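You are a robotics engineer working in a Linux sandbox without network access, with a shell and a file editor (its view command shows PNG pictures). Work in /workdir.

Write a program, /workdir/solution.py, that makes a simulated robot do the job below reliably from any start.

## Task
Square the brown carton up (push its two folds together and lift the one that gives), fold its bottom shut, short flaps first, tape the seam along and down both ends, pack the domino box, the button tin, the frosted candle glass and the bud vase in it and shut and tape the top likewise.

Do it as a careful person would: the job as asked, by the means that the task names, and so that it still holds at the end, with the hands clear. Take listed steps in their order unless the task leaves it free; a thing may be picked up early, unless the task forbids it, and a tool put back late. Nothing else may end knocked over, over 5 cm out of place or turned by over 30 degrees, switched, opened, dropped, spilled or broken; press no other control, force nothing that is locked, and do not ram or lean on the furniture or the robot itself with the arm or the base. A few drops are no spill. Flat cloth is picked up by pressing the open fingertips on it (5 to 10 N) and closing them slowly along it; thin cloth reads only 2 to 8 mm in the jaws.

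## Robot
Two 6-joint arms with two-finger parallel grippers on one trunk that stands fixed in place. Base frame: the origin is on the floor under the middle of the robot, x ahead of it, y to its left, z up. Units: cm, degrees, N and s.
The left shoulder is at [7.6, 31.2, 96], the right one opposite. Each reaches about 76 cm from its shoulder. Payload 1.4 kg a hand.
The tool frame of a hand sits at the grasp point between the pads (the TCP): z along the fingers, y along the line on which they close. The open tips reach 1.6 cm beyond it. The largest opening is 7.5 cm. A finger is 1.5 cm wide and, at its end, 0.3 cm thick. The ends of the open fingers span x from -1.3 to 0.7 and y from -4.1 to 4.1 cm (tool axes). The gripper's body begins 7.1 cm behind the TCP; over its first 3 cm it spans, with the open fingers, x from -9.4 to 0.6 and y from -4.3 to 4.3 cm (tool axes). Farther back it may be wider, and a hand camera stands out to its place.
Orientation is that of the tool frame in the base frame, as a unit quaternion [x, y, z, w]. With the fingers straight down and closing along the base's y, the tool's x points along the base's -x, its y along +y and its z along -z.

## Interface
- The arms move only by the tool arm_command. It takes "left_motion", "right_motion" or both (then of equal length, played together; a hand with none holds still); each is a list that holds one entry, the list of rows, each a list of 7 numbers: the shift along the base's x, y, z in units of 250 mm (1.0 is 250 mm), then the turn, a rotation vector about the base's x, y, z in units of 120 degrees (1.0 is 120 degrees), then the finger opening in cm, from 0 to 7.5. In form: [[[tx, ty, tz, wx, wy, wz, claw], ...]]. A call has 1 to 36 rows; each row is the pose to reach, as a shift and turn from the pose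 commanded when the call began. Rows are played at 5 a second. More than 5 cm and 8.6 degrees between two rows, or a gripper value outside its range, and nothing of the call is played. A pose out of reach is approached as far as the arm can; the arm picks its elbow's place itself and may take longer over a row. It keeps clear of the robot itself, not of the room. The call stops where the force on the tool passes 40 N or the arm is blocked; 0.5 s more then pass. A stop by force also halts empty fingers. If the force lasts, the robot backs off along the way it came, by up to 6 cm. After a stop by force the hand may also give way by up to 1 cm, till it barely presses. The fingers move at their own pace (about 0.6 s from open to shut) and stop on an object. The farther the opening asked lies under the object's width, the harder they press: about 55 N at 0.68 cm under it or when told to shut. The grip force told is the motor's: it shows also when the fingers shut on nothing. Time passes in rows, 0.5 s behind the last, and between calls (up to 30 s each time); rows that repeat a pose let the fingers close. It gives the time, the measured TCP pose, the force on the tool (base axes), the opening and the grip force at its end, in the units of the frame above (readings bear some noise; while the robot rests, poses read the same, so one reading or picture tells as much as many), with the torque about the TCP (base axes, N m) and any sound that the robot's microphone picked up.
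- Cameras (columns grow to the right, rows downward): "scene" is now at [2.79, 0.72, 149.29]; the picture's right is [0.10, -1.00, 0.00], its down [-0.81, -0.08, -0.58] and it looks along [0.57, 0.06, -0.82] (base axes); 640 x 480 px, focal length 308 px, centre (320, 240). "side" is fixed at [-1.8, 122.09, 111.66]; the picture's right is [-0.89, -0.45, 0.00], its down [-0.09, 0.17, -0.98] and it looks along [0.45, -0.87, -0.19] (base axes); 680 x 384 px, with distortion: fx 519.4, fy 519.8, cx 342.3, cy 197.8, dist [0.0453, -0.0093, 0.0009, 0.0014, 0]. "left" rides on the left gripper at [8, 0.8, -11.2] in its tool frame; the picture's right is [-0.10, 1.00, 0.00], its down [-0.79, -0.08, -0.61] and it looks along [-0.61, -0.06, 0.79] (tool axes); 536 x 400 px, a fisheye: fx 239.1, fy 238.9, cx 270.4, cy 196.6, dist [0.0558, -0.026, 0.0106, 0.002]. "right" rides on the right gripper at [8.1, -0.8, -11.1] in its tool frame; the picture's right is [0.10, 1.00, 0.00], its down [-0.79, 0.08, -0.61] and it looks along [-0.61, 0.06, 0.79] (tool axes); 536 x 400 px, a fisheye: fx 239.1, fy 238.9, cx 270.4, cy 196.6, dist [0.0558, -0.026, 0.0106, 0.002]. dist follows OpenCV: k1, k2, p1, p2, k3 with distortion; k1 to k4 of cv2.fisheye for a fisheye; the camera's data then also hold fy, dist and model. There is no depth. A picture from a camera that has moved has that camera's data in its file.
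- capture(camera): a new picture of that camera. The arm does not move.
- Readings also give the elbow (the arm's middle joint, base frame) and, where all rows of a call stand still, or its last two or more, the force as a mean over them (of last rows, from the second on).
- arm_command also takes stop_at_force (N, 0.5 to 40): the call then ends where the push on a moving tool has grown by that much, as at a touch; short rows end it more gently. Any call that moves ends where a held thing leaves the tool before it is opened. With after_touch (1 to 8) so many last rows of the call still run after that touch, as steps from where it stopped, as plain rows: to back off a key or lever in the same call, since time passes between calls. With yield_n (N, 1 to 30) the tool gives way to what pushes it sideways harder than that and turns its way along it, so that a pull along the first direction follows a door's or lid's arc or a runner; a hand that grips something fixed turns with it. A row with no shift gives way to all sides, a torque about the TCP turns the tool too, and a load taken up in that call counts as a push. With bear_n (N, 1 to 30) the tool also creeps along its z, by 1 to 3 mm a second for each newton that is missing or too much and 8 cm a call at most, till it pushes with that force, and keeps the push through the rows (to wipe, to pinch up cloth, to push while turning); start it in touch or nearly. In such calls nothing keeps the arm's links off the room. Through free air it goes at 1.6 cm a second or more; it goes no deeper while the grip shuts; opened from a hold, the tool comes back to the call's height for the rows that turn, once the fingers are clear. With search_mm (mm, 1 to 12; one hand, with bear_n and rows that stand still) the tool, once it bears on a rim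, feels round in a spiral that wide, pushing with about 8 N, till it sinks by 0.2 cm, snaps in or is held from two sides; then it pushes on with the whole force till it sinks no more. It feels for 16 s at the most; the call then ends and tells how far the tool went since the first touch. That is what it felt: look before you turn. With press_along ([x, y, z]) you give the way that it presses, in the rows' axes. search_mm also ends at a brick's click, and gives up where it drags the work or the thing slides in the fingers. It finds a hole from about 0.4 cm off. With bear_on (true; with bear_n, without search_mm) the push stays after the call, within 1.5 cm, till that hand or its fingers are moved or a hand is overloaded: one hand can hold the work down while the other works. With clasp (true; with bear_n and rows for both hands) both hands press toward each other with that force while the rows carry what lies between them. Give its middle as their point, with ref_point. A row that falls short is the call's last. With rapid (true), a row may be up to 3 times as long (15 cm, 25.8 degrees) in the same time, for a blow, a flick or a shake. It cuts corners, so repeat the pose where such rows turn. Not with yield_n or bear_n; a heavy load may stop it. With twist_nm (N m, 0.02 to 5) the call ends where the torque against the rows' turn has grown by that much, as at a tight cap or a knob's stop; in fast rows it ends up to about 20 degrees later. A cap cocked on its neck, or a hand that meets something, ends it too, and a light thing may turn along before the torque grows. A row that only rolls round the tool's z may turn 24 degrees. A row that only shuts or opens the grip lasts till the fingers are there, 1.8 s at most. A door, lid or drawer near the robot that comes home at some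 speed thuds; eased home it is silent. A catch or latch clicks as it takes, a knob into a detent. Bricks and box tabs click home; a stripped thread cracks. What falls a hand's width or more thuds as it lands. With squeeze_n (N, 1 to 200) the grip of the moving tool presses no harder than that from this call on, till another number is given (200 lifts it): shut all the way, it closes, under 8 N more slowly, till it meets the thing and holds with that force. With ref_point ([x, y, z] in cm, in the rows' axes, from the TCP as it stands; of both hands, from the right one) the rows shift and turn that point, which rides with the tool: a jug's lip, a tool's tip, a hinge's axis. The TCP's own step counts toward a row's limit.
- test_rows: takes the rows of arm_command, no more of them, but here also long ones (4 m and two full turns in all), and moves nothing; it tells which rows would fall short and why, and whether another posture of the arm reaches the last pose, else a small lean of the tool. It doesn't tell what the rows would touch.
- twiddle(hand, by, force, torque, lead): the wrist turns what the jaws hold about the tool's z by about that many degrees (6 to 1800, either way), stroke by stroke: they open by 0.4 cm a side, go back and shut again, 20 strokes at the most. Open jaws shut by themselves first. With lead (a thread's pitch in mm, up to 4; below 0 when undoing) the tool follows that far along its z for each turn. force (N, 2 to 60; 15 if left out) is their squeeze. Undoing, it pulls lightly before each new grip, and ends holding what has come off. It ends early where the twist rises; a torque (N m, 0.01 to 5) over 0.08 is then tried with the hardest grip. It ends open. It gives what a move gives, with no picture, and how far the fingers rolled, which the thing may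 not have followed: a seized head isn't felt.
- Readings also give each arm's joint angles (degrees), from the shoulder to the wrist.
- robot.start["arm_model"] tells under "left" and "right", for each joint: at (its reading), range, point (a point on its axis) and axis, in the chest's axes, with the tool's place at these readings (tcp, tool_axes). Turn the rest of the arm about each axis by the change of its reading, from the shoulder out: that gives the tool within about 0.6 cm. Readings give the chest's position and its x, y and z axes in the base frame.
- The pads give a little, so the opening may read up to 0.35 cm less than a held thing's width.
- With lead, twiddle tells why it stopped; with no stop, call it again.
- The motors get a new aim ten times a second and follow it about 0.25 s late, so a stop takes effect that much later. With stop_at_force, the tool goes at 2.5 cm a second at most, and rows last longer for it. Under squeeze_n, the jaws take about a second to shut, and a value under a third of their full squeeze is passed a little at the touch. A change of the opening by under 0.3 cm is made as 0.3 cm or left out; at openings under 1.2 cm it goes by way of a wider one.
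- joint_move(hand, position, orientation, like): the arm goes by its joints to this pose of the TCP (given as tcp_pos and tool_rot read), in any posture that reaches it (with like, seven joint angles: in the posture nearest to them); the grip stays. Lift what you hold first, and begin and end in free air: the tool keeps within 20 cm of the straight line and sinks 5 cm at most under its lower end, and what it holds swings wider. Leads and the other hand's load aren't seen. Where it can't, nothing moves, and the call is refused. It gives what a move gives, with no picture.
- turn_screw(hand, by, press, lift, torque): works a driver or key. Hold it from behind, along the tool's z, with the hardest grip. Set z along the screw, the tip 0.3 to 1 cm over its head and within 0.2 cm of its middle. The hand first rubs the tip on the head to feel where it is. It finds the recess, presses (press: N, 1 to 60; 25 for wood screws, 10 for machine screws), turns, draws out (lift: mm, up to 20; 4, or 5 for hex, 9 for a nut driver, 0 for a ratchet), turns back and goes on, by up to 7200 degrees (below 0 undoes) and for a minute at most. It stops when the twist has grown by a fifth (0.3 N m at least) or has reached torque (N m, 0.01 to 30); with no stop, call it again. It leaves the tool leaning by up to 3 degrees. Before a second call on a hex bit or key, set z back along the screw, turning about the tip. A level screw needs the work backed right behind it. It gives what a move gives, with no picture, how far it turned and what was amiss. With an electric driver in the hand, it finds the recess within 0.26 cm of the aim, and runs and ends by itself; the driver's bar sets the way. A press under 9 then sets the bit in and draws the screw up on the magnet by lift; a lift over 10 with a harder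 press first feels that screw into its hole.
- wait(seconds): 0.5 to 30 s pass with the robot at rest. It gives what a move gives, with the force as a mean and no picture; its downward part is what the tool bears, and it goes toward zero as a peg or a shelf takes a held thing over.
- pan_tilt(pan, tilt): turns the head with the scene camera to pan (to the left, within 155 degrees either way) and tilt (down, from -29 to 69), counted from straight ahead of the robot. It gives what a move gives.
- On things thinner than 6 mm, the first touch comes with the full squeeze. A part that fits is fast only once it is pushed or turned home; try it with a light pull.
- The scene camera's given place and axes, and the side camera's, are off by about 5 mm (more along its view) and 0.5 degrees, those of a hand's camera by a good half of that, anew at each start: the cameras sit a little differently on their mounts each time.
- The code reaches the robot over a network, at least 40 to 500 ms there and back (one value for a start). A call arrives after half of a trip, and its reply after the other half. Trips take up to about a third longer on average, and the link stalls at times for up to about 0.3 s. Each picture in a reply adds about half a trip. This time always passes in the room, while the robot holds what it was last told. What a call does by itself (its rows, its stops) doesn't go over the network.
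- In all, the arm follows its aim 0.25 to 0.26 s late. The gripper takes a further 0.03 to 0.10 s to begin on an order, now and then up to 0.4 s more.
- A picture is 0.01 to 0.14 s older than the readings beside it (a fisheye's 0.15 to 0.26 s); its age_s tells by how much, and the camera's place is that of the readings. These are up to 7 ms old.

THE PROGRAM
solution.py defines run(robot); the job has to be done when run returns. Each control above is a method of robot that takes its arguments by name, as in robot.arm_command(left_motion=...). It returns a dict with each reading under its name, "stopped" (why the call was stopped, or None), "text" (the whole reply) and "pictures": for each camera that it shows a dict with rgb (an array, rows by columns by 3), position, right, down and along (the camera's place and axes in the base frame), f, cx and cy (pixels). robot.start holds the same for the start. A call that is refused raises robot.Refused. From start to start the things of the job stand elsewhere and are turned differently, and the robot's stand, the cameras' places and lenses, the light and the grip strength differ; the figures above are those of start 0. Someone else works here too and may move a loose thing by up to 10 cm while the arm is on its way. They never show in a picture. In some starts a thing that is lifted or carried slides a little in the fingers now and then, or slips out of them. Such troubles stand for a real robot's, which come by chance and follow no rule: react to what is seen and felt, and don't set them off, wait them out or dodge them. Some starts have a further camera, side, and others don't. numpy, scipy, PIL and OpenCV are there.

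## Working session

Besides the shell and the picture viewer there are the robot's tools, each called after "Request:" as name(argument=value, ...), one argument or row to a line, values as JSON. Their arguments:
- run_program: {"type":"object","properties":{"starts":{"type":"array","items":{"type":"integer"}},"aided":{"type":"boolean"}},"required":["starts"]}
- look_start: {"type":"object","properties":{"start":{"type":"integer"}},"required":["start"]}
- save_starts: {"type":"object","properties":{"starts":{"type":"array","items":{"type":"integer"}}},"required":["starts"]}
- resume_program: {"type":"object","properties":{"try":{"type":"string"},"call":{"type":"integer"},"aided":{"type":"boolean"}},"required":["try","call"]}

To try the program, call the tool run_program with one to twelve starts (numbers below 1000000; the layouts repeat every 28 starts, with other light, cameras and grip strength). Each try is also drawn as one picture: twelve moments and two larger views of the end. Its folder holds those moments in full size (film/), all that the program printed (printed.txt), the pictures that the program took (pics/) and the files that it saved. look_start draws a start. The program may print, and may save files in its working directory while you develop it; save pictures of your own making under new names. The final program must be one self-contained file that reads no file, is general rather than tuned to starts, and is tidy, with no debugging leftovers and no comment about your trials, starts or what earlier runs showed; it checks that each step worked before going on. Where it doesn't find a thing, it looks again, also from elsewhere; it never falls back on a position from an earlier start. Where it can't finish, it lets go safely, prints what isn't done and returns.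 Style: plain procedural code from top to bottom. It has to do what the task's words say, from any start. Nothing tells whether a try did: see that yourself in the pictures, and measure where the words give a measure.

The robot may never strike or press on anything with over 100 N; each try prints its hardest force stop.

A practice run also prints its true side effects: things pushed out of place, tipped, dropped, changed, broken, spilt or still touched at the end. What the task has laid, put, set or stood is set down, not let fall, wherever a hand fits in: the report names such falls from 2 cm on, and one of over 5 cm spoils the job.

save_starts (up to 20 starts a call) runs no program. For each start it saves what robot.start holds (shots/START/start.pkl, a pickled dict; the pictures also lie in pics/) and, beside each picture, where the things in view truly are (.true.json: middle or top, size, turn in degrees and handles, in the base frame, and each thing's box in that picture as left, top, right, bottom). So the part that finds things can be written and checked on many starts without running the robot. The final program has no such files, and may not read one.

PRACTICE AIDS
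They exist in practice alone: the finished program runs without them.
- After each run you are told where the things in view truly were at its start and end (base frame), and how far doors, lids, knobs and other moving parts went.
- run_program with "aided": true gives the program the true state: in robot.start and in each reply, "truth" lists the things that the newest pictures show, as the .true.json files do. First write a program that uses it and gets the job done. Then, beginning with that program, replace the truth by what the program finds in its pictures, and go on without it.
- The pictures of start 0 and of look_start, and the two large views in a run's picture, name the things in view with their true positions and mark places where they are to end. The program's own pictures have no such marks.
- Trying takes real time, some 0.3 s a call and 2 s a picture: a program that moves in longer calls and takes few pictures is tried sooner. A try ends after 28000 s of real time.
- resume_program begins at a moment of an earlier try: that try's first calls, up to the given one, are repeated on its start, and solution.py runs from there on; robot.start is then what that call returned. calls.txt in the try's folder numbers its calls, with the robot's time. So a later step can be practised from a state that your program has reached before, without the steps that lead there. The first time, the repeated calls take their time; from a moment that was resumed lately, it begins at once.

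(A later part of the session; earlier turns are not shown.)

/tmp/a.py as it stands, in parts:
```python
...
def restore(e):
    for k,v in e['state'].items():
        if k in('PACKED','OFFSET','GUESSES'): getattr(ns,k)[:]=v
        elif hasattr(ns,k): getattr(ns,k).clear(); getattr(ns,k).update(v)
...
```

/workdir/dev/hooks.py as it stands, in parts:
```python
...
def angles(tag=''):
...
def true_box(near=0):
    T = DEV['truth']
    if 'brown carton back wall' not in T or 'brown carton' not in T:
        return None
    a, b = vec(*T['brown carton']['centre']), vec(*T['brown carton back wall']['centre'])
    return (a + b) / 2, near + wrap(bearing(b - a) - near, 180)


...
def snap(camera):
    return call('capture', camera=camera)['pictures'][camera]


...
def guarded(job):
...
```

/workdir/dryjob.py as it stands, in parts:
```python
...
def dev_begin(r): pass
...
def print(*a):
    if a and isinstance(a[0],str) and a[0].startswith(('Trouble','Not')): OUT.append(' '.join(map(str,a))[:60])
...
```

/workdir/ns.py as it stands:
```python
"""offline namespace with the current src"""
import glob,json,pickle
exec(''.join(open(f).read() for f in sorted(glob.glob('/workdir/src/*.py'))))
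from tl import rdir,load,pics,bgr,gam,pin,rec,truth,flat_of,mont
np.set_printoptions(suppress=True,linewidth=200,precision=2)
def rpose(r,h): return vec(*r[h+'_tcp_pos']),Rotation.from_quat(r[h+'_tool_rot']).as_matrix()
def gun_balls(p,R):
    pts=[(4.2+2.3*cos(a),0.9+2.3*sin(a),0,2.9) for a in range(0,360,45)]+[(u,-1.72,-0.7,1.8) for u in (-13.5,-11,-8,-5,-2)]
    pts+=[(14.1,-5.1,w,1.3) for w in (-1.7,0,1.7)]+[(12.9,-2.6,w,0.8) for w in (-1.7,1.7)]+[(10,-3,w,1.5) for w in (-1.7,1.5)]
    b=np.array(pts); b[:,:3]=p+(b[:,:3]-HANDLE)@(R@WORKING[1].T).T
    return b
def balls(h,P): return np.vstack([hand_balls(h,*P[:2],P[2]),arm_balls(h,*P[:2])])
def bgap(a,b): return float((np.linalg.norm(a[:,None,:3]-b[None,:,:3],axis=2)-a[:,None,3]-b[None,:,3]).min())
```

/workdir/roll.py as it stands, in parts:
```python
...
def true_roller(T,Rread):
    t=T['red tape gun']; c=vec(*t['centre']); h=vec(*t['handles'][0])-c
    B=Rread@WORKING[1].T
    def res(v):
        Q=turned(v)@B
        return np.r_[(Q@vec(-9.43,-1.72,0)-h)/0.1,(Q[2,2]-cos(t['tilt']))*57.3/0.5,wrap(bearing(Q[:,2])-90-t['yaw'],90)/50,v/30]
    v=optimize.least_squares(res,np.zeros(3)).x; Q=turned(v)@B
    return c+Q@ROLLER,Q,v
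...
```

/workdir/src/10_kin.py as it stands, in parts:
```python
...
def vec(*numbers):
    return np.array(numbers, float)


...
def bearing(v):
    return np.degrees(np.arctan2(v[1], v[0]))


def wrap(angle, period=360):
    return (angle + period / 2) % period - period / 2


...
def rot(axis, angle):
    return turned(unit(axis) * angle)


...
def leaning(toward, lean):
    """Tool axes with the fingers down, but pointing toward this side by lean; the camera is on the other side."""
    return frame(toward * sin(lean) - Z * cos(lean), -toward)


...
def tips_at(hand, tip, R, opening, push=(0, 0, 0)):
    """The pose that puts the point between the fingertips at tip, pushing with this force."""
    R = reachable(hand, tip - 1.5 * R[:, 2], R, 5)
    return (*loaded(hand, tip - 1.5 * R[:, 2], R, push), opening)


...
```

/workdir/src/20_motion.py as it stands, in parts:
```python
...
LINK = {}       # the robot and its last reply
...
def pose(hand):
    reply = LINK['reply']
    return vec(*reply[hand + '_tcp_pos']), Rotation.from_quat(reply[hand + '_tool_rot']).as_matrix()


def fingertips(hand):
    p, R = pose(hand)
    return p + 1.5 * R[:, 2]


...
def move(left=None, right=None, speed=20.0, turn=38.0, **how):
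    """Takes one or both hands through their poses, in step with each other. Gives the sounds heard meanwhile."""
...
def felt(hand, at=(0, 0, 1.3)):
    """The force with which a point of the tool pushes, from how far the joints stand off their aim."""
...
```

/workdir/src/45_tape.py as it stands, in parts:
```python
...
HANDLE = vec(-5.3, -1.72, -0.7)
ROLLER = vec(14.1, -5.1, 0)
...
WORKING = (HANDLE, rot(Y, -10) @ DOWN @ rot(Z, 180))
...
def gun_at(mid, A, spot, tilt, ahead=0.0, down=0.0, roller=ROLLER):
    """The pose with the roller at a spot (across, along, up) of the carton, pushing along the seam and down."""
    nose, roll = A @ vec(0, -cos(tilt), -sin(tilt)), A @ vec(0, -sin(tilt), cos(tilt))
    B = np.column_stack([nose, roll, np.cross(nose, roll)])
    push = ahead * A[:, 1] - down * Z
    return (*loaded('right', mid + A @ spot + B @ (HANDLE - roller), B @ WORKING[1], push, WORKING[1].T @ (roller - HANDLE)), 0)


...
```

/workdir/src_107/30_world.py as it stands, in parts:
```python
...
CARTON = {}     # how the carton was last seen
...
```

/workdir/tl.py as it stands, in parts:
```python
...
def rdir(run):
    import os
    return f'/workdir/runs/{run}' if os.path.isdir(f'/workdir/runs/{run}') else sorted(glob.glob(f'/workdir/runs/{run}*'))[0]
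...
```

```bash
cd /workdir && cat roll.py; cat ev.py | head -60; grep -n 'MARK aim\|MARK half' runs/109_start*/log.txt | cut -c1-80
```

```text
"""roll.py RUN n0 n1: read and true roller place in the box frame"""
import sys; from ev import *
def true_roller(T,Rread):
    t=T['red tape gun']; c=vec(*t['centre']); h=vec(*t['handles'][0])-c
    B=Rread@WORKING[1].T
    def res(v):
        Q=turned(v)@B
        return np.r_[(Q@vec(-9.43,-1.72,0)-h)/0.1,(Q[2,2]-cos(t['tilt']))*57.3/0.5,wrap(bearing(Q[:,2])-90-t['yaw'],90)/50,v/30]
    v=optimize.least_squares(res,np.zeros(3)).x; Q=turned(v)@B
    return c+Q@ROLLER,Q,v
if __name__=='__main__':
  run,a,b=sys.argv[1],int(sys.argv[2]),int(sys.argv[3])
  L={}
  for l in open(rdir(run)+'/log.txt'):
    m=re.match(r'#(\d+) ',l)
    if m: n=int(m.group(1))
    if l.startswith('ROLL'): L[n]=l
  seen=set()
  for e in rec(run):
    n=e['n']
    if a<=n<=b and n in L and n not in seen:
        seen.add(n); T=e['truth']; restore(e)
        f,k=vec(*T['brown carton']['centre']),vec(*T['brown carton back wall']['centre']); m=(f+k)/2
        A=rot(Z,CARTON['turn']+wrap(bearing(k-f)-CARTON['turn'],180))
        r,Q,v=true_roller(T,rpose(e['r'],'right')[1])
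        l=L[n]; print(n,re.sub(r'\s+',' ',l[5:l.index('trim')]),'TRUE',(A.T@(r-m)).round(1),'w',(A.T@Q[:,2]*57.3).round(0)[1:],'tilt %.0f'%np.degrees(np.arcsin(-Q[2,0])),l[l.rindex('] ')+2:].strip(),'' if 'red tape gun' in e['fresh'] else 'STALE')
import ns,re; from ns import *
def caps(run,cam='scene'):
    d=rdir(run)
    nums=[int(m.group(1)) for m in re.finditer(r'#(\d+) capture '+cam,open(d+'/log.txt').read())]
    fs=[f for f in pics(run,cam) if '/000_' not in f][-len(nums):] if nums else []
    R={}
    for e in rec(run): R.setdefault(e['n'],e)
    return [(n,f,R[n]) for n,f in zip(nums,fs)]
def draw(raw,p,best,size=300):
    P=carton_panels(best)[0]; q=project(p,P.reshape(-1,3)); c=(q.min(0)+q.max(0))/2; h=max(np.ptp(q,axis=0))/2+14; k=size/2/h
    a=cv2.warpAffine(gam(bgr(raw['rgb']),0.75),np.column_stack([np.eye(2),h-c])*k,(size,size),flags=cv2.INTER_CUBIC)
    m=P.mean(1); v=dict(p,tints=a,f=p['f']*k,cx=(p['cx']-c[0]+h)*k,cy=(p['cy']-c[1]+h)*k)
    lab=paint(v,P[np.argsort(m[:,2]-np.linalg.norm(m-p['position'],axis=1))])
    a[:-1,:-1][(lab[1:,:-1]!=lab[:-1,:-1])|(lab[:-1,1:]!=lab[:-1,:-1])]=(255,0,0)
    return a
def restore(e):
    for k,v in e['state'].items():
        if k in('PACKED','OFFSET','GUESSES'): getattr(ns,k)[:]=v
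        elif hasattr(ns,k): getattr(ns,k).clear(); getattr(ns,k).update(v)
    for c in [CARTON]+GUESSES:
        if c: c['stance']=next(s for s in (LYING,STANDING,ON_END) if np.allclose(s,c['stance']))
runs/109_start10/log.txt:478:MARK aim 248 t=507
runs/109_start10/log.txt:573:MARK aim 303 t=623
runs/109_start10/log.txt:738:MARK aim 397 t=829
runs/109_start10/log.txt:816:MARK aim 440 t=925
runs/109_start10/log.txt:862:MARK half 462 t=959
runs/109_start14/log.txt:494:MARK aim 261 t=458
runs/109_start14/log.txt:536:MARK half 281 t=483
runs/109_start14/log.txt:1049:MARK aim 521 t=946
runs/109_start14/log.txt:1093:MARK half 542 t=974
runs/109_start7/log.txt:508:MARK aim 266 t=551
runs/109_start7/log.txt:550:MARK half 286 t=582
runs/109_start7/log.txt:1089:MARK aim 547 t=1166
runs/109_start7/log.txt:1135:MARK half 569 t=1199
runs/109_start8/log.txt:485:MARK aim 254 t=506
runs/109_start8/log.txt:525:MARK half 273 t=534
runs/109_start8/log.txt:1026:MARK aim 510 t=1010
runs/109_start8/log.txt:1070:MARK half 531 t=1039
```

```bash
cd /workdir && cat > slide.py <<'E'
"""slide.py RUN n0 n1: how carton and left hand move during a stroke"""
import sys; from ev import *; from roll import true_roller
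run,a,b=sys.argv[1],int(sys.argv[2]),int(sys.argv[3])
L={}
for l in open(rdir(run)+'/log.txt'):
    m=re.match(r'#(\d+) ',l)
    if m: n=int(m.group(1))
    if l.startswith('ROLL'): L[n]=re.sub(r'\s+',' ',l[5:l.index('trim')])+(' rip' if 'rip' in l else '')+(' snap' if 'snap' in l else '')
seen=set(); A0=None
for e in rec(run):
    n=e['n']
    if a<=n<=b and n not in seen:
        seen.add(n); T=e['truth']; restore(e); ns.LINK['reply']=e['r']
        f,k=vec(*T['brown carton']['centre']),vec(*T['brown carton back wall']['centre']); m=(f+k)/2
        t=CARTON['turn']+wrap(bearing(k-f)-CARTON['turn'],180)
        if A0 is None: A0,m0,t0,l0=rot(Z,t),m,t,ns.fingertips('left')
        r,Q,v=true_roller(T,rpose(e['r'],'right')[1])
        print(n,'box',(A0.T@(m-m0))[:2].round(1),'%.0f'%(t-t0),'Ltip',(A0.T@(ns.fingertips('left')-l0)).round(1),'FL',(A0.T@ns.felt('left')).round(0),'FR',(A0.T@ns.felt('right',WORKING[1].T@(ROLLER-HANDLE))).round(0),'T',(rot(Z,t).T@(r-m)).round(1),L.get(n,''))
E
./py slide.py 109_start10 248 264; ./py slide.py 109_start10 440 464;  ./py slide.py 109_start8 254 290
```

```text
248 box [0. 0.] 0 Ltip [0. 0. 0.] FL [  1.   0. -17.] FR [-0.  0. -1.] T [ -1.3 -10.7   8.9] 
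249 box [0. 0.] 0 Ltip [-0. -0.  0.] FL [  1.   0. -17.] FR [-0. -0. -1.] T [  0.3 -12.9   7.9] [-15. 7. 82. 0. 0.] -> [ -0.6 -12.2 5.7] 
250 box [0. 0.] 0 Ltip [-0. -0.  0.] FL [  1.   0. -17.] FR [-0. -0. -1.] T [  0.4 -12.6  -0.2] [-14.5 0.4 84. 0. 0. ] -> [ 0.1 -13.3 0.4] 
251 box [0. 0.] 0 Ltip [-0. -0.  0.] FL [  1.   0. -17.] FR [ 1. -0. -2.] T [  0.8 -13.    0.2] [-14.5 -0.8 84. 0. 0. ] -> [ 0.4 -13.9 0.3] 
252 box [-0.  0.] -0 Ltip [-0. -0.  0.] FL [  1.   0. -17.] FR [-0.  6. -1.] T [  0.3 -12.5  -1.9] [-12.6 -0.8 84. 7. 0. ] -> [ -0.3 -11.3 -1.5] 
253 box [0.1 2.4] -0 Ltip [-0. -0.  0.] FL [  1.   0. -17.] FR [-1.  5.  1.] T [  0.2 -12.5  -2.2] [-12.6 0.4 84. 7. 0. ] -> [-0.3 -9.3 -1.6] 
254 box [0.1 2.4] -0 Ltip [-0. -0.  0.] FL [  1.   0. -17.] FR [ 0.  5. -1.] T [  0.7 -12.5   0.5] [-12.6 1.6 84. 7. 0. ] -> [ 0.1 -9.4 1. ]  rip
255 box [0.1 2.4] -0 Ltip [-0. -0.  0.] FL [  1.   0. -17.] FR [-2.  5.  2.] T [  0.8 -12.7  -0.1] [-12.6 2.8 84. 7. 0. ] -> [ 0.2 -9.4 0.5] 
256 box [0.1 2.4] -0 Ltip [-0. -0.  0.] FL [  1.   0. -16.] FR [-2.  6.  1.] T [  0.6 -12.4   1.7] [-12.6 4. 84. 7. 0. ] -> [ 0.1 -9.4 2.2]  rip
257 box [-0.  4.] -2 Ltip [-0. -0.  0.] FL [  1.   0. -16.] FR [-0.  5.  1.] T [  0.5 -12.5   1.9] [-12.6 4.7 84. 7. 0. ] -> [-0.3 -7.9 2.6] 
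258 box [-0.   4.1] -2 Ltip [-0. -0.  0.] FL [  1.   0. -16.] FR [-1.  5.  2.] T [  0.3 -12.4   2. ] [-12.6 5.4 84. 7. 0. ] -> [-0.4 -7.8 2.7] 
259 box [-0.   4.1] -2 Ltip [-0. -0.  0.] FL [  1.   0. -16.] FR [0. 5. 1.] T [  0.9 -12.5   2.8] [-12.6 6.1 84. 7. 0. ] -> [-0. -7.7 3.5] 
260 box [-0.   4.1] -2 Ltip [-0. -0.  0.] FL [  1.   0. -16.] FR [0. 5. 0.] T [  1.2 -12.5   4.1] [-12.6 6.8 84. 7. 0. ] -> [ 0. -7.6 4.6]  rip
261 box [-0.   4.1] -2 Ltip [-0.1 -0.   0. ] FL [  1.   0. -16.] FR [ 0.  0. -2.] T [  1.6 -14.    5.7] [-12.6 6.8 83. 1.5 0. ] -> [ 0.5 -10.3 6.2] 
262 box [-0.   4.1] -2 Ltip [-0.1 -0.   0. ] FL [  1.   0. -16.] FR [-2.  0. -1.] T [  1.4 -12.7   4.7] [-10.2 6.9 80. 0. 0.5] -> [ 0.6 -11.3 6.9] 
263 box [-0.   4.1] -2 Ltip [-0.1 -0.   0. ] FL [  1.   0. -16.] FR [-1.  0. -1.] T [  1.2 -13.1   6. ] [-10.2 6.9 80. 0. 0.5] -> [ 0.2 -10.5 6.5] 
264 box [-0.   4.1] -2 Ltip [-0.1 -0.   0. ] FL [  1.   0. -16.] FR [-1.  1. -0.] T [ -0.2 -12.5   3.3] [-10.2 6.7 77. 0. 4. ] -> [-1.3 -9.9 3.7] 
440 box [0. 0.] 0 Ltip [0. 0. 0.] FL [  2.   0. -16.] FR [-0. -0. -1.] T [  3.6 -11.5   8.5] 
441 box [0. 0.] 0 Ltip [0. 0. 0.] FL [  2.   0. -16.] FR [-0.  0. -1.] T [  0.6 -14.9   7.3] [-15. 7. 82. 0. 0.] -> [ 0. -15.3 7.8] 
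442 box [0. 0.] 0 Ltip [-0. -0.  0.] FL [  2.   0. -16.] FR [ 0. -0. -1.] T [  0.8 -14.    0.8] [-14.5 0.4 84. 0. 0. ] -> [ 0.1 -14.5 1.3] 
443 box [0. 0.] 0 Ltip [-0. -0.  0.] FL [  2.   0. -16.] FR [ 0. -0. -2.] T [  0.8 -14.3  -0.1] [-14.5 -0.8 84. 0. 0. ] -> [ 0.3 -14.8 0.4] 
444 box [0. 0.] 0 Ltip [-0. -0.  0.] FL [  2.   1. -16.] FR [ 1.  6. -1.] T [  0.  -12.6  -1.9] [-12.6 -0.8 84. 7. 0. ] -> [ -0.4 -11.3 -1.4] 
445 box [-0.1  0.6] 0 Ltip [-0.1 -0.2  0.1] FL [  2.   1. -15.] FR [ 1.  6. -1.] T [  0.1 -12.5  -1.3] [-12.6 0.4 84. 7. 0. ] -> [ -0.5 -10.9 -0.4] 
446 box [-0.1  0.6] -0 Ltip [-0.1 -0.2  0.2] FL [  2.   1. -15.] FR [ 1.  6. -1.] T [  0.3 -12.5  -0.1] [-12.6 1.6 84. 7. 0. ] -> [ -0.4 -10.8 0.8] 
447 box [-0.   0.7] -0 Ltip [-0.1 -0.2  0.2] FL [  2.   1. -15.] FR [ 1.  6. -1.] T [  0.6 -12.4   1. ] [-12.6 2.8 84. 7. 0. ] -> [ -0.2 -10.7 1.9]  rip
448 box [-0.   0.7] -0 Ltip [-0.1 -0.2  0.2] FL [  2.   1. -15.] FR [ 1.  6. -0.] T [  0.7 -12.5   1.4] [-12.6 3.5 84. 7. 0. ] -> [ -0.2 -10.7 2.3] 
449 box [-0.   0.7] -0 Ltip [-0.1 -0.2  0.2] FL [  2.   1. -15.] FR [ 2.  6. -1.] T [  0.8 -12.5   2.4] [-12.6 4.2 84. 7. 0. ] -> [ -0.1 -10.7 3.3]  rip
450 box [-0.   0.7] -0 Ltip [-0.1 -0.2  0.2] FL [  2.   1. -16.] FR [ 2.  6. -1.] T [  0.8 -12.4   3. ] [-12.6 4.9 84. 7. 0. ] -> [ -0. -10.6 3.9] 
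451 box [0.1 0.1] -0 Ltip [-0.1 -0.1 -0. ] FL [  2.   1. -15.] FR [ 1.  1. -1.] T [  0.7 -12.5   3.8] [-12.6 4.9 83. 1.5 0. ] -> [ 0.2 -12.3 4.4] 
452 box [0.1 0.1] -0 Ltip [-0.1 -0.1 -0. ] FL [  2.   1. -15.] FR [-0.  1. -0.] T [  0.7 -12.5   4.2] [-12.6 5.7 83. 1.5 0. ] -> [ 0.2 -12.4 4.8] 
453 box [0.1 0.1] -0 Ltip [-0.1 -0.1 -0. ] FL [  2.   1. -15.] FR [-0.  1.  0.] T [  0.7 -12.5   5. ] [-12.6 6.5 83. 1.5 0. ] -> [ 0. -12.3 5.5] 
454 box [0.1 0.1] -0 Ltip [-0.1 -0.1 -0. ] FL [  2.   1. -15.] FR [ 1.  1. -0.] T [  0.5 -12.1   5.9] [-12.6 7.3 83. 1.5 0. ] -> [ -0.1 -11.9 6.5] 
455 box [0.1 0.1] -0 Ltip [-0.1 -0.1 -0. ] FL [  2.   1. -15.] FR [-0.  0. -2.] T [  1.1 -11.3   6.7] [-10.2 6.9 80. 0. 0.5] -> [ 0.5 -11.2 7.1] 
456 box [0.1 0.1] -0 Ltip [-0.1 -0.1 -0. ] FL [  2.   1. -15.] FR [-1.  1. -1.] T [  0.9 -11.3   6.6] [-10.2 6.9 80. 0. 0.5] -> [ 0.4 -11.3 6.9] 
457 box [0.1 0.1] -0 Ltip [-0.1 -0.1 -0. ] FL [  2.   1. -15.] FR [-1.  1. -1.] T [  0.7 -11.1   6.9] [-10.2 6.9 80. 0. 0.5] -> [ 0.3 -11. 7.2] 
458 box [0.1 0.1] -0 Ltip [-0.1 -0.1 -0. ] FL [  2.   1. -15.] FR [-1.  1. -1.] T [  0.6 -11.1   7.1] [-10.2 6.9 80. 0. 0.5] -> [ 0.2 -10.8 7.4] 
459 box [0.1 0.1] -0 Ltip [-0.  -0.1 -0. ] FL [  2.   1. -15.] FR [-0.  2. -3.] T [ -0.3 -11.6   6.2] [-10.2 6.7 77. 0. 4. ] -> [ -0.7 -11.3 6.2]  rip
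460 box [0.1 0.1] -0 Ltip [-0.  -0.1 -0. ] FL [  2.   1. -15.] FR [-0.  2. -7.] T [ -0.4 -11.6   6.2] [-10. 6.7 75. 0. 8. ] -> [ -0.9 -11.1 6. ] 
461 box [-0.2  0.3] -1 Ltip [ 0.  -0.1 -0. ] FL [  2.   1. -15.] FR [ 0.  5. -5.] T [ -0.5 -11.7   6.2] [-6.5 6.7 73. 0. 9. ] -> [ -1.8 -10.5 5.7] 
462 box [-0.   2.5] -8 Ltip [ 0.1 -0.1 -0. ] FL [  2.   1. -15.] FR [ 1.  5. -5.] T [  0.3 -11.5   6.3] [-3. 6.7 72. 0. 9. ] -> [-1.9 -7.7 5.5] 
463 box [ 3.8 13.9] -12 Ltip [-0.4  0.7  3.8] FL [2. 1. 1.] FR [ 2.  1. -4.] T [ -4.  -12.7   0.2] 
464 box [ 3.8 13.9] -12 Ltip [13.  -9.3  5.1] FL [ 0. -0.  0.] FR [ 2.  1. -4.] T [ -4.1 -12.7   0.2] 
254 box [0. 0.] 0 Ltip [0. 0. 0.] FL [ -0.  -0. -18.] FR [-0.  0. -1.] T [ -1.  -11.4   8.2] 
255 box [0. 0.] 0 Ltip [-0.  0. -0.] FL [ -0.  -0. -18.] FR [-0.  0. -1.] T [  1.1 -14.7   6.5] [-15. 7. 82. 0. 0.] -> [ 0.1 -14.4 7.2] 
256 box [0. 0.] 0 Ltip [-0.  0. -0.] FL [ -0.  -0. -18.] FR [-0. -0. -2.] T [  1.3 -15.3   1. ] [-14.5 0.4 84. 0. 0. ] -> [ 0.2 -15. 1.8] 
257 box [0. 0.] 0 Ltip [-0.  0. -0.] FL [ -0.  -0. -18.] FR [ 0. -0. -1.] T [  0.8 -15.1  -0.8] [-14.5 -0.8 84. 0. 0. ] -> [ -0.1 -14.9 0.2] 
258 box [0. 0.] 0 Ltip [ 0.  0. -0.] FL [ -0.  -0. -18.] FR [ 0.  6. -2.] T [  0.  -12.6  -1.9] [-12.6 -0.8 84. 7. 0. ] -> [ -0.5 -11.2 -1. ] 
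259 box [0. 0.] 0 Ltip [ 0.  0. -0.] FL [ -0.  -0. -18.] FR [ 1.  6. -2.] T [  0.  -12.7  -0.7] [-12.6 0.4 84. 7. 0. ] -> [ -0.5 -11.1 0.2] 
260 box [-0.  0.] -0 Ltip [ 0.  0. -0.] FL [ -0.  -0. -18.] FR [ 0.  6. -1.] T [  0.2 -12.5   0.3] [-12.6 1.6 84. 7. 0. ] -> [ -0.3 -11.1 1.2]  rip
261 box [-0.  0.] -0 Ltip [ 0.  0. -0.] FL [ -0.  -0. -18.] FR [ 1.  6. -1.] T [  0.4 -12.6   1.6] [-12.6 2.8 84. 7. 0. ] -> [ -0.2 -11.1 2.4]  rip
262 box [-0.  0.] -0 Ltip [ 0.  0. -0.] FL [ -0.  -0. -18.] FR [ 1.  6. -2.] T [  0.5 -12.6   2.3] [-12.6 3.5 84. 7. 0. ] -> [ -0.1 -11.1 3.2] 
263 box [-0.  0.] -0 Ltip [ 0.  0. -0.] FL [ -0.  -0. -18.] FR [ 1.  6. -1.] T [  0.7 -12.6   2.9] [-12.6 4.2 84. 7. 0. ] -> [ -0.1 -11.1 3.8] 
264 box [-0.  0.] -0 Ltip [ 0.  0. -0.] FL [ -0.  -0. -18.] FR [-0.  1. -1.] T [  0.9 -12.6   2.6] [-12.6 4.2 83. 1.5 0. ] -> [ 0.1 -11.9 3.7] 
265 box [-0.  0.] -0 Ltip [ 0.  0. -0.] FL [ -0.  -0. -18.] FR [ 1.  1. -3.] T [  1.2 -12.5   5.3] [-12.6 5. 83. 1.5 0. ] -> [ 0.3 -12.1 6.1] 
266 box [-0.  0.] -0 Ltip [ 0.  0. -0.] FL [ -0.  -0. -18.] FR [-0.  0. -1.] T [  1.4 -11.4   6.4] [-10.2 6.9 80. 0. 0.5] -> [ 0.5 -11. 7.4] 
267 box [-0.  0.] -0 Ltip [ 0.  0. -0.] FL [ -0.  -0. -18.] FR [-1.  1. -1.] T [  1.3 -11.4   6.4] [-10.2 6.9 80. 0. 0.5] -> [ 0.4 -11.1 7.3] 
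268 box [-0.  0.] -0 Ltip [ 0.  0. -0.] FL [ -0.  -0. -18.] FR [-0.  1. -1.] T [  1.  -10.9   6.5] [-10.2 6.9 80. 0. 0.5] -> [ 0.2 -10.8 7.4] 
269 box [-0.  0.] -0 Ltip [-0. -0. -0.] FL [ -0.   0. -17.] FR [-1.  1. -1.] T [  1.  -10.8   6.5] [-10.2 6.9 80. 0. 0.5] -> [ 0.2 -10.7 7.4] 
270 box [-0.  0.] -0 Ltip [-0. -0. -0.] FL [ -0.   0. -17.] FR [-0.  0. -5.] T [  0.6 -10.2   6.6] [-10.2 6.7 77. 0. 4. ] -> [ -0.1 -10. 7.3] 
271 box [-0.  0.] -0 Ltip [-0. -0. -0.] FL [ -0.   0. -17.] FR [ 1. -0. -9.] T [ 0.3 -9.8  6.5] [-10. 6.7 75. 0. 8. ] -> [-0.4 -9.3 7.1]  rip
272 box [-0.  0.] -0 Ltip [-0. -0. -0.] FL [ -0.   0. -17.] FR [  1.   0. -10.] T [ 0.5 -7.3  6.5] [-6.5 6.7 73. 0. 9. ] -> [-0.3 -6.9 7.1]  rip
273 box [-0.  0.] -0 Ltip [-0. -0. -0.] FL [ -0.   0. -17.] FR [  1.   0. -10.] T [ 0.8 -3.5  6.5] [-3. 6.7 72. 0. 9. ] -> [ 0. -3. 7.1]  rip
274 box [0.  0.1] -0 Ltip [0.3 0.9 2.9] FL [1. 1. 1.] FR [  1.   0. -10.] T [ 0.6 -3.6  6.5] 
275 box [0.  0.1] -0 Ltip [13.4 -9.8  4.2] FL [0. 1. 1.] FR [  1.   0. -10.] T [ 0.7 -3.4  6.5] 
276 box [-0.  0.] -0 Ltip [ 5.7 -9.2  0.2] FL [  1.   1. -16.] FR [  1.   0. -10.] T [ 0.8 -3.5  6.5] 
277 box [-0.  0.] -0 Ltip [ 5.7 -9.3  0.2] FL [  1.   1. -16.] FR [  1.  -0. -10.] T [0.2 3.3 6.4] [ 3. 6.7 55. 0. 9. ] -> [-0.4 3.8 6.4]  rip
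278 box [-0.  0.] -0 Ltip [ 5.7 -9.3  0.2] FL [  1.   1. -16.] FR [  1.  -0. -10.] T [0.4 6.8 6.5] [ 7. 6.7 46. 0. 9. ] -> [-0.2 7.3 6.5]  rip
279 box [-0.  0.] -0 Ltip [ 5.7 -9.3  0.2] FL [  1.   1. -16.] FR [ 0.  0. -8.] T [0.3 9.5 6.5] [10.2 6.7 41. 0. 8. ] -> [-0.1 10.2 6.6]  rip
280 box [-0.  0.] -0 Ltip [ 2.  -8.6 -0.1] FL [  1.   3. -20.] FR [ 1. -0. -9.] T [0.3 9.6 6.5] 
281 box [-0.  0.] -0 Ltip [ 2.1 -7.8  0. ] FL [  1.   2. -21.] FR [ 2. -1. -5.] T [ 0.7 10.9  6.5] [11. 6.7 40. 0. 3. ] -> [ 0.3 11.2 6.9] 
282 box [-0.  0.] -0 Ltip [ 2.1 -7.8  0. ] FL [  1.   2. -21.] FR [ 0. -1. -1.] T [ 1.3 14.1  7.5] [14.2 6.9 38. 0. 0. ] -> [ 0.9 14.4 7.9] 
283 box [-0.  0.] -0 Ltip [ 2.1 -7.8  0. ] FL [  1.   2. -21.] FR [ 2. -2. -3.] T [ 0.6 14.   4.4] [14.2 3.8 38. 0. 0. ] -> [ 0.2 14.1 4.8] 
284 box [-0.  0.] -0 Ltip [ 2.1 -7.8  0. ] FL [  1.   2. -21.] FR [ 3. -3. -3.] T [ 0.9 13.5  3.5] [13.4 3.4 38. 0. 0. ] -> [ 0.4 13.6 3.9] 
285 box [0. 0.] 0 Ltip [ 2.1 -7.8  0. ] FL [  1.   2. -21.] FR [ 3. -6. -4.] T [ 1.  12.5  3.6] [12.6 3.3 38. -3. 0. ] -> [ 0.3 12.4 4. ]  rip
286 box [0. 0.] 0 Ltip [ 2.1 -7.8  0. ] FL [  1.   2. -21.] FR [  4. -10.  -4.] T [ 1.2 12.7  3.4] [12.6 3.3 38. -7. 0. ] -> [ 0.3 12.2 4. ] 
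287 box [0. 0.] 0 Ltip [ 2.1 -7.8  0. ] FL [  1.   2. -21.] FR [  3. -10.  -4.] T [ 1.2 12.6  1.3] [12.6 1.5 41. -7. 0. ] -> [ 0.5 12.1 1.9]  rip
288 box [0. 0.] 0 Ltip [ 2.1 -7.8  0. ] FL [  1.   2. -21.] FR [  4. -10.  -5.] T [ 0.8 12.7 -0.3] [12.6 0.2 41. -7. 0. ] -> [ 0.2 12.2 0.4]  rip
289 box [0. 0.] 0 Ltip [ 2.1 -7.8  0. ] FL [  1.   2. -21.] FR [ 2. -7. -3.] T [ 1.  12.8 -0.6] [12.6 0.3 46. -6. 0. ] -> [ 0.3 12.1 0.2] 
290 box [-0. -0.] 0 Ltip [ 2.1 -7.8  0. ] FL [  1.   2. -21.] FR [ 2. -7. -3.] T [ 1.  12.8 -0.4] [12.6 0.3 51. -6. 0. ] -> [ 0.3 12. 0.3]  snap
```

```bash
cd /workdir
cat > dev/x1.py <<'E'


def job(robot):
    dev_begin(robot)
    def box():
        m, t = true_box(76)
        return m, rot(Z, t), t
    for lean, along, down, ff in ((47, 6, 18, 0), (30, 3.5, 18, 0), (12, 3.5, 18, 0), (30, 3.5, 27, 0)):
        snap('scene')
        mid, A, t = box()
        def hold(up, down, width, ahead=0.0):
            return tips_at('left', mid + A @ vec(0, along, up), leaning(-A @ rot(Z, -24) @ Y, lean), width, ahead * A[:, 1] - down * Z)
        move(right=gun_at(mid, A, vec(0, -17, 9), 84), left=hold(15, 0, 7.5), speed=10)
        move(left=[hold(*s) for s in ((9.5, 0, 7.5), (7.5, 10, 7.5), (6, 16, 6), (6, down, 5.5))], speed=6); angles()
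        mid, A, t = box(); l0 = fingertips('left')
        print('VAR', lean, along, down, 'true lean', np.degrees(np.arccos(-pose('left')[1][2, 2])), 'F', A.T @ felt('left'), LINK['reply']['left_force'], 'tips', A.T @ (l0 - mid))
        move(right=[gun_at(mid, A, vec(0, -15, 7), 84), gun_at(mid, A, vec(0, -14.5, 0), 84)], speed=6)
        for push in range(4, 13):
            move(right=[gun_at(mid, A, vec(0, -12.6, 0), 84, push)] * 2, speed=5)
            m, B, u = box()
            print('  push', push, 'FR', (A.T @ felt('right', WORKING[1].T @ (ROLLER - HANDLE))).round(1), 'box', A.T @ (m - mid), u - t, 'Ltip', A.T @ (fingertips('left') - l0))
            if (A.T @ (m - mid))[1] > 1.0:
                break
        move(right=gun_at(mid, A, vec(0, -15, 0), 84), speed=5)
        m0, l0 = box()[0], fingertips('left')
        for ff in (3, 5, 7, 9, 11):
            move(left=[hold(6, down, 5.5, -ff)] * 2, speed=5)
            m = box()[0]
            print('  back', ff, 'FL', (A.T @ felt('left')).round(1), 'box', A.T @ (m - m0), 'Ltip', A.T @ (fingertips('left') - l0))
            if (A.T @ (fingertips('left') - l0))[1] < -1.8:
                break
        move(right=gun_at(mid, A, vec(0, -17, 9), 84), speed=8)
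        move(left=[hold(6, 0, 5.5), hold(15, 0, 7.5)], speed=8)


run = guarded(job)
E
python build.py dev/x1.py 109_start10 244
```

```text
(no output)
```

Request:
resume_program(
  try="109_start10",
  call=244,
  aided=true,
)

```text
start 10: the program ran to its end; ended at 575 s after 42 calls; force stops 0; side effects: sold carton back bottom is still touched; sold carton front bottom is still touched; tape gun is still touched; tape gun does not stay where it was left; picture: runs/110_start10/film.png
truly, at the start (base frame, cm): brown carton middle [50.0, -5.0, 74.2], turned -105.0 degrees; domino box middle [69.4, 21.9, 75.7], turned 158.0 degrees; brown carton inside top [45.7, -3.9, 81.8], turned -105.0 degrees; button tin middle [70.5, 1.9, 75.7], turned -127.0 degrees; frosted candle glass middle [61.6, -31.9, 77.2], turned -142.0 degrees; bud vase middle [71.4, -8.1, 77.6], turned 104.0 degrees; brown carton back bottom flap middle [37.6, -17.3, 75.1], turned to 0.0 degrees (shut 90.0, open 0.0); brown carton right bottom flap middle [37.1, -20.7, 74.4], turned to -0.0 degrees (shut 90.0, open 0.0); brown carton back wall middle [46.2, -19.5, 75.1], turned to 178.0 degrees (shut 90.0, open 0.0); short shaker middle [42.5, 35.0, 76.7], turned -101.0 degrees; brown carton front bottom flap middle [41.5, -2.8, 74.2], turned to 0.0 degrees (shut 90.0, open 0.0); brown carton back top flap middle [54.8, -21.8, 75.1], turned to 0.0 degrees (shut 90.0, open 0.0); brown carton left bottom flap middle [42.7, 0.5, 74.8], turned to 0.0 degrees (shut 90.0, open 0.0); brown carton left wall middle [50.9, -1.6, 74.8], turned to 2.0 degrees (shut 90.0, open 0.0); tall shaker middle [46.5, 21.0, 78.7], turned -81.0 degrees; brown carton front top flap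 middle [58.6, -7.3, 74.2], turned to 0.0 degrees (shut 90.0, open 0.0)
truly, at the end (base frame, cm): brown carton middle [42.4, -7.3, 86.6], turned -7.0 degrees; domino box middle [58.3, 37.1, 75.7], turned 162.0 degrees; brown carton inside top [43.2, 0.3, 91.1], turned -7.0 degrees; button tin middle [70.5, 1.9, 75.7], turned -127.0 degrees; frosted candle glass middle [67.5, -31.8, 77.2], turned 171.0 degrees; bud vase middle [69.9, -19.5, 77.6], turned 87.0 degrees; brown carton left bottom flap middle [36.2, 1.0, 91.3], turned to 90.2 degrees (shut 90.0, open 0.0); brown carton front bottom flap middle [42.8, -3.5, 91.8], turned to 88.1 degrees (shut 90.0, open 0.0); brown carton back bottom flap middle [44.3, 4.1, 91.7], turned to 90.3 degrees (shut 90.0, open 0.0); red tape gun middle [58.9, -2.1, 100.2], turned 18.0 degrees; brown carton left wall middle [32.4, 1.6, 86.6], turned to 87.7 degrees (shut 90.0, open 0.0); brown carton back wall middle [44.7, 7.9, 86.6], turned to 92.3 degrees (shut 90.0, open 0.0); brown carton right bottom flap middle [50.9, -0.4, 91.3], turned to 90.0 degrees (shut 90.0, open 0.0); brown carton left top flap middle [32.3, 1.6, 78.2], turned to -1.2 degrees (shut 90.0, open 0.0); brown carton right wall middle [54.6, -1.0, 86.6], turned to 87.7 degrees (shut 90.0, open 0.0); brown carton front top flap middle [42.4, -7.2, 77.8], turned to 1.3 degrees (shut 90.0, open 0.0)
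truly, parts that move: brown carton back bottom flap turns from 90 (shut) to 0 (open) degrees: 0 at the start, -11.5 to 90.3 on the way, 90.3 at the end; brown carton right bottom flap turns from 90 (shut) to 0 (open) degrees: -0 at the start, -0.1 to 156.1 on the way, 90 at the end; brown carton back wall turns from 90 (shut) to 0 (open) degrees: 178 at the start, 51.4 to 178 on the way, 92.3 at the end; brown carton front bottom flap turns from 90 (shut) to 0 (open) degrees: 0 at the start, -3.4 to 90.3 on the way, 88.1 at the end; brown carton back top flap turns from 90 (shut) to 0 (open) degrees: 0 at the start, -1.3 to 2.4 on the way, 0.6 at the end; brown carton left bottom flap turns from 90 (shut) to 0 (open) degrees: 0 at the start, 0 to 167.6 on the way, 90.2 at the end; brown carton left wall turns from 90 (shut) to 0 (open) degrees: 2 at the start, 2 to 128.6 on the way, 87.7 at the end; brown carton front top flap turns from 90 (shut) to 0 (open) degrees: 0 at the start, -0.2 to 3.1 on the way, 1.3 at the end
<run_path>.Trouble: a pose was out of reach
```

```bash
cd /workdir && grep -v '^#' runs/110_start10/log.txt | cut -c1-170 | head -70
```

```text
     wall 89.0 bot 87 90 90 90 [47.   0.8 86.6] 84.4
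VAR 47 6 18 true lean 44.5 F [  0.5  -0.4 -17.1] [0.3, -0.9, 18.5] tips [0.8 6.6 5.1]
  push 4 FR [-0.7  3.1 -1. ] box [-0.  0.  0.] 0.4 Ltip [-0.  -0.  -0.1]
  push 5 FR [-0.7  4.  -0.9] box [-0.  0.  0.] 0.4 Ltip [-0.  -0.  -0.1]
  push 6 FR [-0.8  5.  -0.8] box [-0.  0.  0.] 0.4 Ltip [-0.  -0.  -0.1]
  push 7 FR [-0.6  5.8 -0.6] box [-0.   0.1  0. ] 0.0 Ltip [-0.  -0.1 -0.1]
  push 8 FR [-0.4  6.7 -0.6] box [-0.   0.1  0. ] 0.0 Ltip [-0.  -0.1 -0.1]
  push 9 FR [1.1 5.4 0.5] box [0.1 5.3 0. ] -0.4 Ltip [-0.  -0.1 -0.1]
  back 3 FL [  0.7   1.  -14.3] box [0. 0. 0.] Ltip [ 0.1 -1.4  0.4]
  back 5 FL [  0.5   0.4 -13.4] box [0. 0. 0.] Ltip [ 0.5 -1.8  0.4]
     wall 88.0 bot 88 90 90 90 [41.9  0.8 86.6] 81.0
VAR 30 3.5 18 true lean 26.5 F [ -0.2  -1.4 -18.5] [0.2, -1.3, 21.6] tips [0.8 4.7 5.3]
  push 4 FR [-0.6  3.  -0.9] box [0. 0. 0.] 0.0 Ltip [ 0.  0. -0.]
  push 5 FR [-0.6  4.  -0.8] box [0. 0. 0.] 0.0 Ltip [ 0.  0. -0.]
  push 6 FR [-0.8  4.9 -0.7] box [0. 0. 0.] 0.0 Ltip [ 0.  0. -0.]
  push 7 FR [-0.8  5.8 -0.5] box [0. 0. 0.] 0.0 Ltip [ 0.  0. -0.]
  push 8 FR [-0.6  6.7 -0.3] box [0. 0. 0.] 0.0 Ltip [ 0.  0. -0.]
  push 9 FR [-0.5  7.6 -0.2] box [0. 0. 0.] 0.0 Ltip [ 0.  0. -0.]
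  push 10 FR [-0.3  8.4 -0.1] box [0. 0. 0.] 0.0 Ltip [ 0.  0. -0.]
  push 11 FR [-0.1  9.4 -0.1] box [0. 0. 0.] 0.0 Ltip [ 0.  0. -0.]
  push 12 FR [-0.1  9.6 -0.1] box [0.  0.9 0. ] -0.4 Ltip [0.1 0.6 0. ]
  back 3 FL [ -0.8  -5.1 -20.2] box [0. 0. 0.] Ltip [-0.  -0.4  0.2]
  back 5 FL [ -0.8  -7.  -20.2] box [0. 0. 0.] Ltip [-0.  -0.5  0.3]
  back 7 FL [ -0.4  -6.  -16.7] box [-0.1 -1.8  0. ] Ltip [-0.2 -2.2  0.3]
     wall 87.7 bot 88 90 90 90 [43.5  0.2 86.6] 81.4
VAR 12 3.5 18 true lean 10.5 F [  0.4  -0.2 -16.6] [0.2, -2.5, 20.2] tips [0.1 3.8 5.5]
  push 4 FR [-0.2  3.1 -0.8] box [0.1 0.  0. ] 0.0 Ltip [ 0.1  0.  -0. ]
  push 5 FR [-0.5  4.  -0.8] box [0.1 0.  0. ] 0.0 Ltip [ 0.1  0.  -0. ]
Traceback (most recent call last):
  File "solution.py", line 1927, in run
    job(robot)
    ~~~^^^^^^^
  File "solution.py", line 1954, in job
    move(right=[gun_at(mid, A, vec(0, -12.6, 0), 84, push)] * 2, speed=5)
    ~~~~^^^^^^^^^^^^^^^^^^^^^^^^^^^^^^^^^^^^^^^^^^^^^^^^^^^^^^^^^^^^^^^^^
  File "solution.py", line 1770, in move
    return _move(*a, **kw)
  File "solution.py", line 278, in move
    raise Trouble(reply['stopped'] or 'a pose was out of reach')
<run_path>.Trouble: a pose was out of reach

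END 286 t=575
```

```bash
cd /workdir
cat > dev/x1.py <<'E'


def job(robot):
    dev_begin(robot)
    def box():
        m, t = true_box(76)
        return m, rot(Z, t), t
    snap('scene')
    mid, A, t = box()
    move(right=gun_at(mid, A, vec(-10, -17, 12), 84), speed=10)
    for k, (lean, out, across, along, width) in enumerate([(l, rot(Z, -24) @ Y, 0, 3.5, 5.5) for l in (34, 37, 40, 43)] + [(l, X, 2, -2, 6) for l in (28, 33, 38, 43)]):
        snap('scene')
        mid, A, t = box()
        down, s = 18, (1 if mid[0] > 45.5 else -1)
        def hold(up, down, width, ahead=0.0, across=across):
            return tips_at('left', mid + A @ vec(across, along, up), leaning(-A @ out, lean), width, ahead * A[:, 1] - down * Z)
        move(left=hold(15, 0, 7.5, across=2.5 * across), speed=10)
        move(left=[hold(9.5, 0, 7.5, across=2.5 * across), hold(7.5, 10, 7.5, across=2 * across), hold(6, 16, 6, across=1.5 * across), hold(6, down, width, across=1.5 * across)], speed=6); angles()
        m0, l0 = box()[0], fingertips('left')
        R = pose('left')[1]
        print('VAR', lean, 'true lean', np.degrees(np.arccos(-R[2, 2])), 'roll', np.degrees(np.arcsin(R[2, 1])), 'F', A.T @ felt('left'), 'tips', A.T @ (l0 - m0))
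        for ff in (4, 7, 10, 13):
            move(left=[hold(6, down, width, s * ff, across=1.5 * across)] * 2, speed=5)
            m = box()[0]
            print('  ff', s * ff, 'FL', (A.T @ felt('left')).round(1), 'box', A.T @ (m - m0), 'Ltip', A.T @ (fingertips('left') - l0))
            if abs((A.T @ (fingertips('left') - l0))[1]) > 1.5:
                break
        move(left=[hold(6, 0, width, across=1.5 * across), hold(15, 0, 7.5, across=2.5 * across)], speed=8)


run = guarded(job)
E
python build.py dev/x1.py 109_start10 244
```

```text
(no output)
```

Request:
resume_program(
  try="109_start10",
  call=244,
  aided=true,
)

```text
start 10: the program ran to its end; ended at 566 s after 33 calls; force stops 0; side effects: sold carton back bottom is still touched; sold carton front bottom is still touched; tape gun is still touched; tape gun does not stay where it was left; picture: runs/111_start10/film.png
truly, at the start (base frame, cm): brown carton middle [50.0, -5.0, 74.2], turned -105.0 degrees; domino box middle [69.4, 21.9, 75.7], turned 158.0 degrees; brown carton inside top [45.7, -3.9, 81.8], turned -105.0 degrees; button tin middle [70.5, 1.9, 75.7], turned -127.0 degrees; frosted candle glass middle [61.6, -31.9, 77.2], turned -142.0 degrees; bud vase middle [71.4, -8.1, 77.6], turned 104.0 degrees; brown carton back bottom flap middle [37.6, -17.3, 75.1], turned to 0.0 degrees (shut 90.0, open 0.0); brown carton right bottom flap middle [37.1, -20.7, 74.4], turned to -0.0 degrees (shut 90.0, open 0.0); brown carton back wall middle [46.2, -19.5, 75.1], turned to 178.0 degrees (shut 90.0, open 0.0); short shaker middle [42.5, 35.0, 76.7], turned -101.0 degrees; brown carton front bottom flap middle [41.5, -2.8, 74.2], turned to 0.0 degrees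 (shut 90.0, open 0.0); brown carton back top flap middle [54.8, -21.8, 75.1], turned to 0.0 degrees (shut 90.0, open 0.0); brown carton left bottom flap middle [42.7, 0.5, 74.8], turned to 0.0 degrees (shut 90.0, open 0.0); brown carton left wall middle [50.9, -1.6, 74.8], turned to 2.0 degrees (shut 90.0, open 0.0); tall shaker middle [46.5, 21.0, 78.7], turned -81.0 degrees; brown carton front top flap middle [58.6, -7.3, 74.2], turned to 0.0 degrees (shut 90.0, open 0.0)
truly, at the end (base frame, cm): brown carton middle [47.0, -8.0, 86.6], turned -15.0 degrees; domino box middle [58.3, 37.1, 75.7], turned 162.0 degrees; brown carton inside top [49.0, -0.6, 91.1], turned -15.0 degrees; button tin middle [70.5, 1.9, 75.7], turned -127.0 degrees; frosted candle glass middle [67.5, -31.8, 77.2], turned 171.0 degrees; bud vase middle [69.9, -19.5, 77.6], turned 87.0 degrees; brown carton left bottom flap middle [42.2, 1.1, 91.4], turned to 89.6 degrees (shut 90.0, open 0.0); brown carton back bottom flap middle [50.6, 3.0, 91.9], turned to 86.9 degrees (shut 90.0, open 0.0); brown carton front bottom flap middle [48.0, -4.3, 92.1], turned to 84.8 degrees (shut 90.0, open 0.0); red tape gun middle [58.6, -11.1, 108.7], turned 13.0 degrees; brown carton left wall middle [38.5, 2.3, 86.6], turned to 87.5 degrees (shut 90.0, open 0.0); brown carton back wall middle [51.6, 6.7, 86.6], turned to 92.5 degrees (shut 90.0, open 0.0); brown carton right bottom flap middle [56.5, -2.4, 91.3], turned to 89.6 degrees (shut 90.0, open 0.0); brown carton left top flap middle [38.4, 2.3, 78.2], turned to -1.2 degrees (shut 90.0, open 0.0); brown carton right wall middle [60.1, -3.6, 86.6], turned to 87.5 degrees (shut 90.0, open 0.0); brown carton back top flap middle [51.6, 6.7, 77.8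], turned to 0.4 degrees (shut 90.0, open 0.0)
truly, parts that move: brown carton back bottom flap turns from 90 (shut) to 0 (open) degrees: 0 at the start, 0 to 90.3 on the way, 86.9 at the end; brown carton right bottom flap turns from 90 (shut) to 0 (open) degrees: -0 at the start, -0 to 90 on the way, 89.6 at the end; brown carton back wall turns from 90 (shut) to 0 (open) degrees: 178 at the start, 92.2 to 178 on the way, 92.5 at the end; brown carton front bottom flap turns from 90 (shut) to 0 (open) degrees: 0 at the start, 0 to 87.8 on the way, 84.8 at the end; brown carton back top flap turns from 90 (shut) to 0 (open) degrees: 0 at the start, 0 to 0.9 on the way, 0.4 at the end; brown carton left bottom flap turns from 90 (shut) to 0 (open) degrees: 0 at the start, 0 to 90.1 on the way, 89.6 at the end; brown carton left wall turns from 90 (shut) to 0 (open) degrees: 2 at the start, 2 to 87.8 on the way, 87.5 at the end; brown carton front top flap turns from 90 (shut) to 0 (open) degrees: 0 at the start, 0 to 0.9 on the way, -0 at the end
<run_path>.Trouble: stopped in row 3 (left hand): the arm was blocked (hand on something outside); the commanded pose is now the measured one
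```

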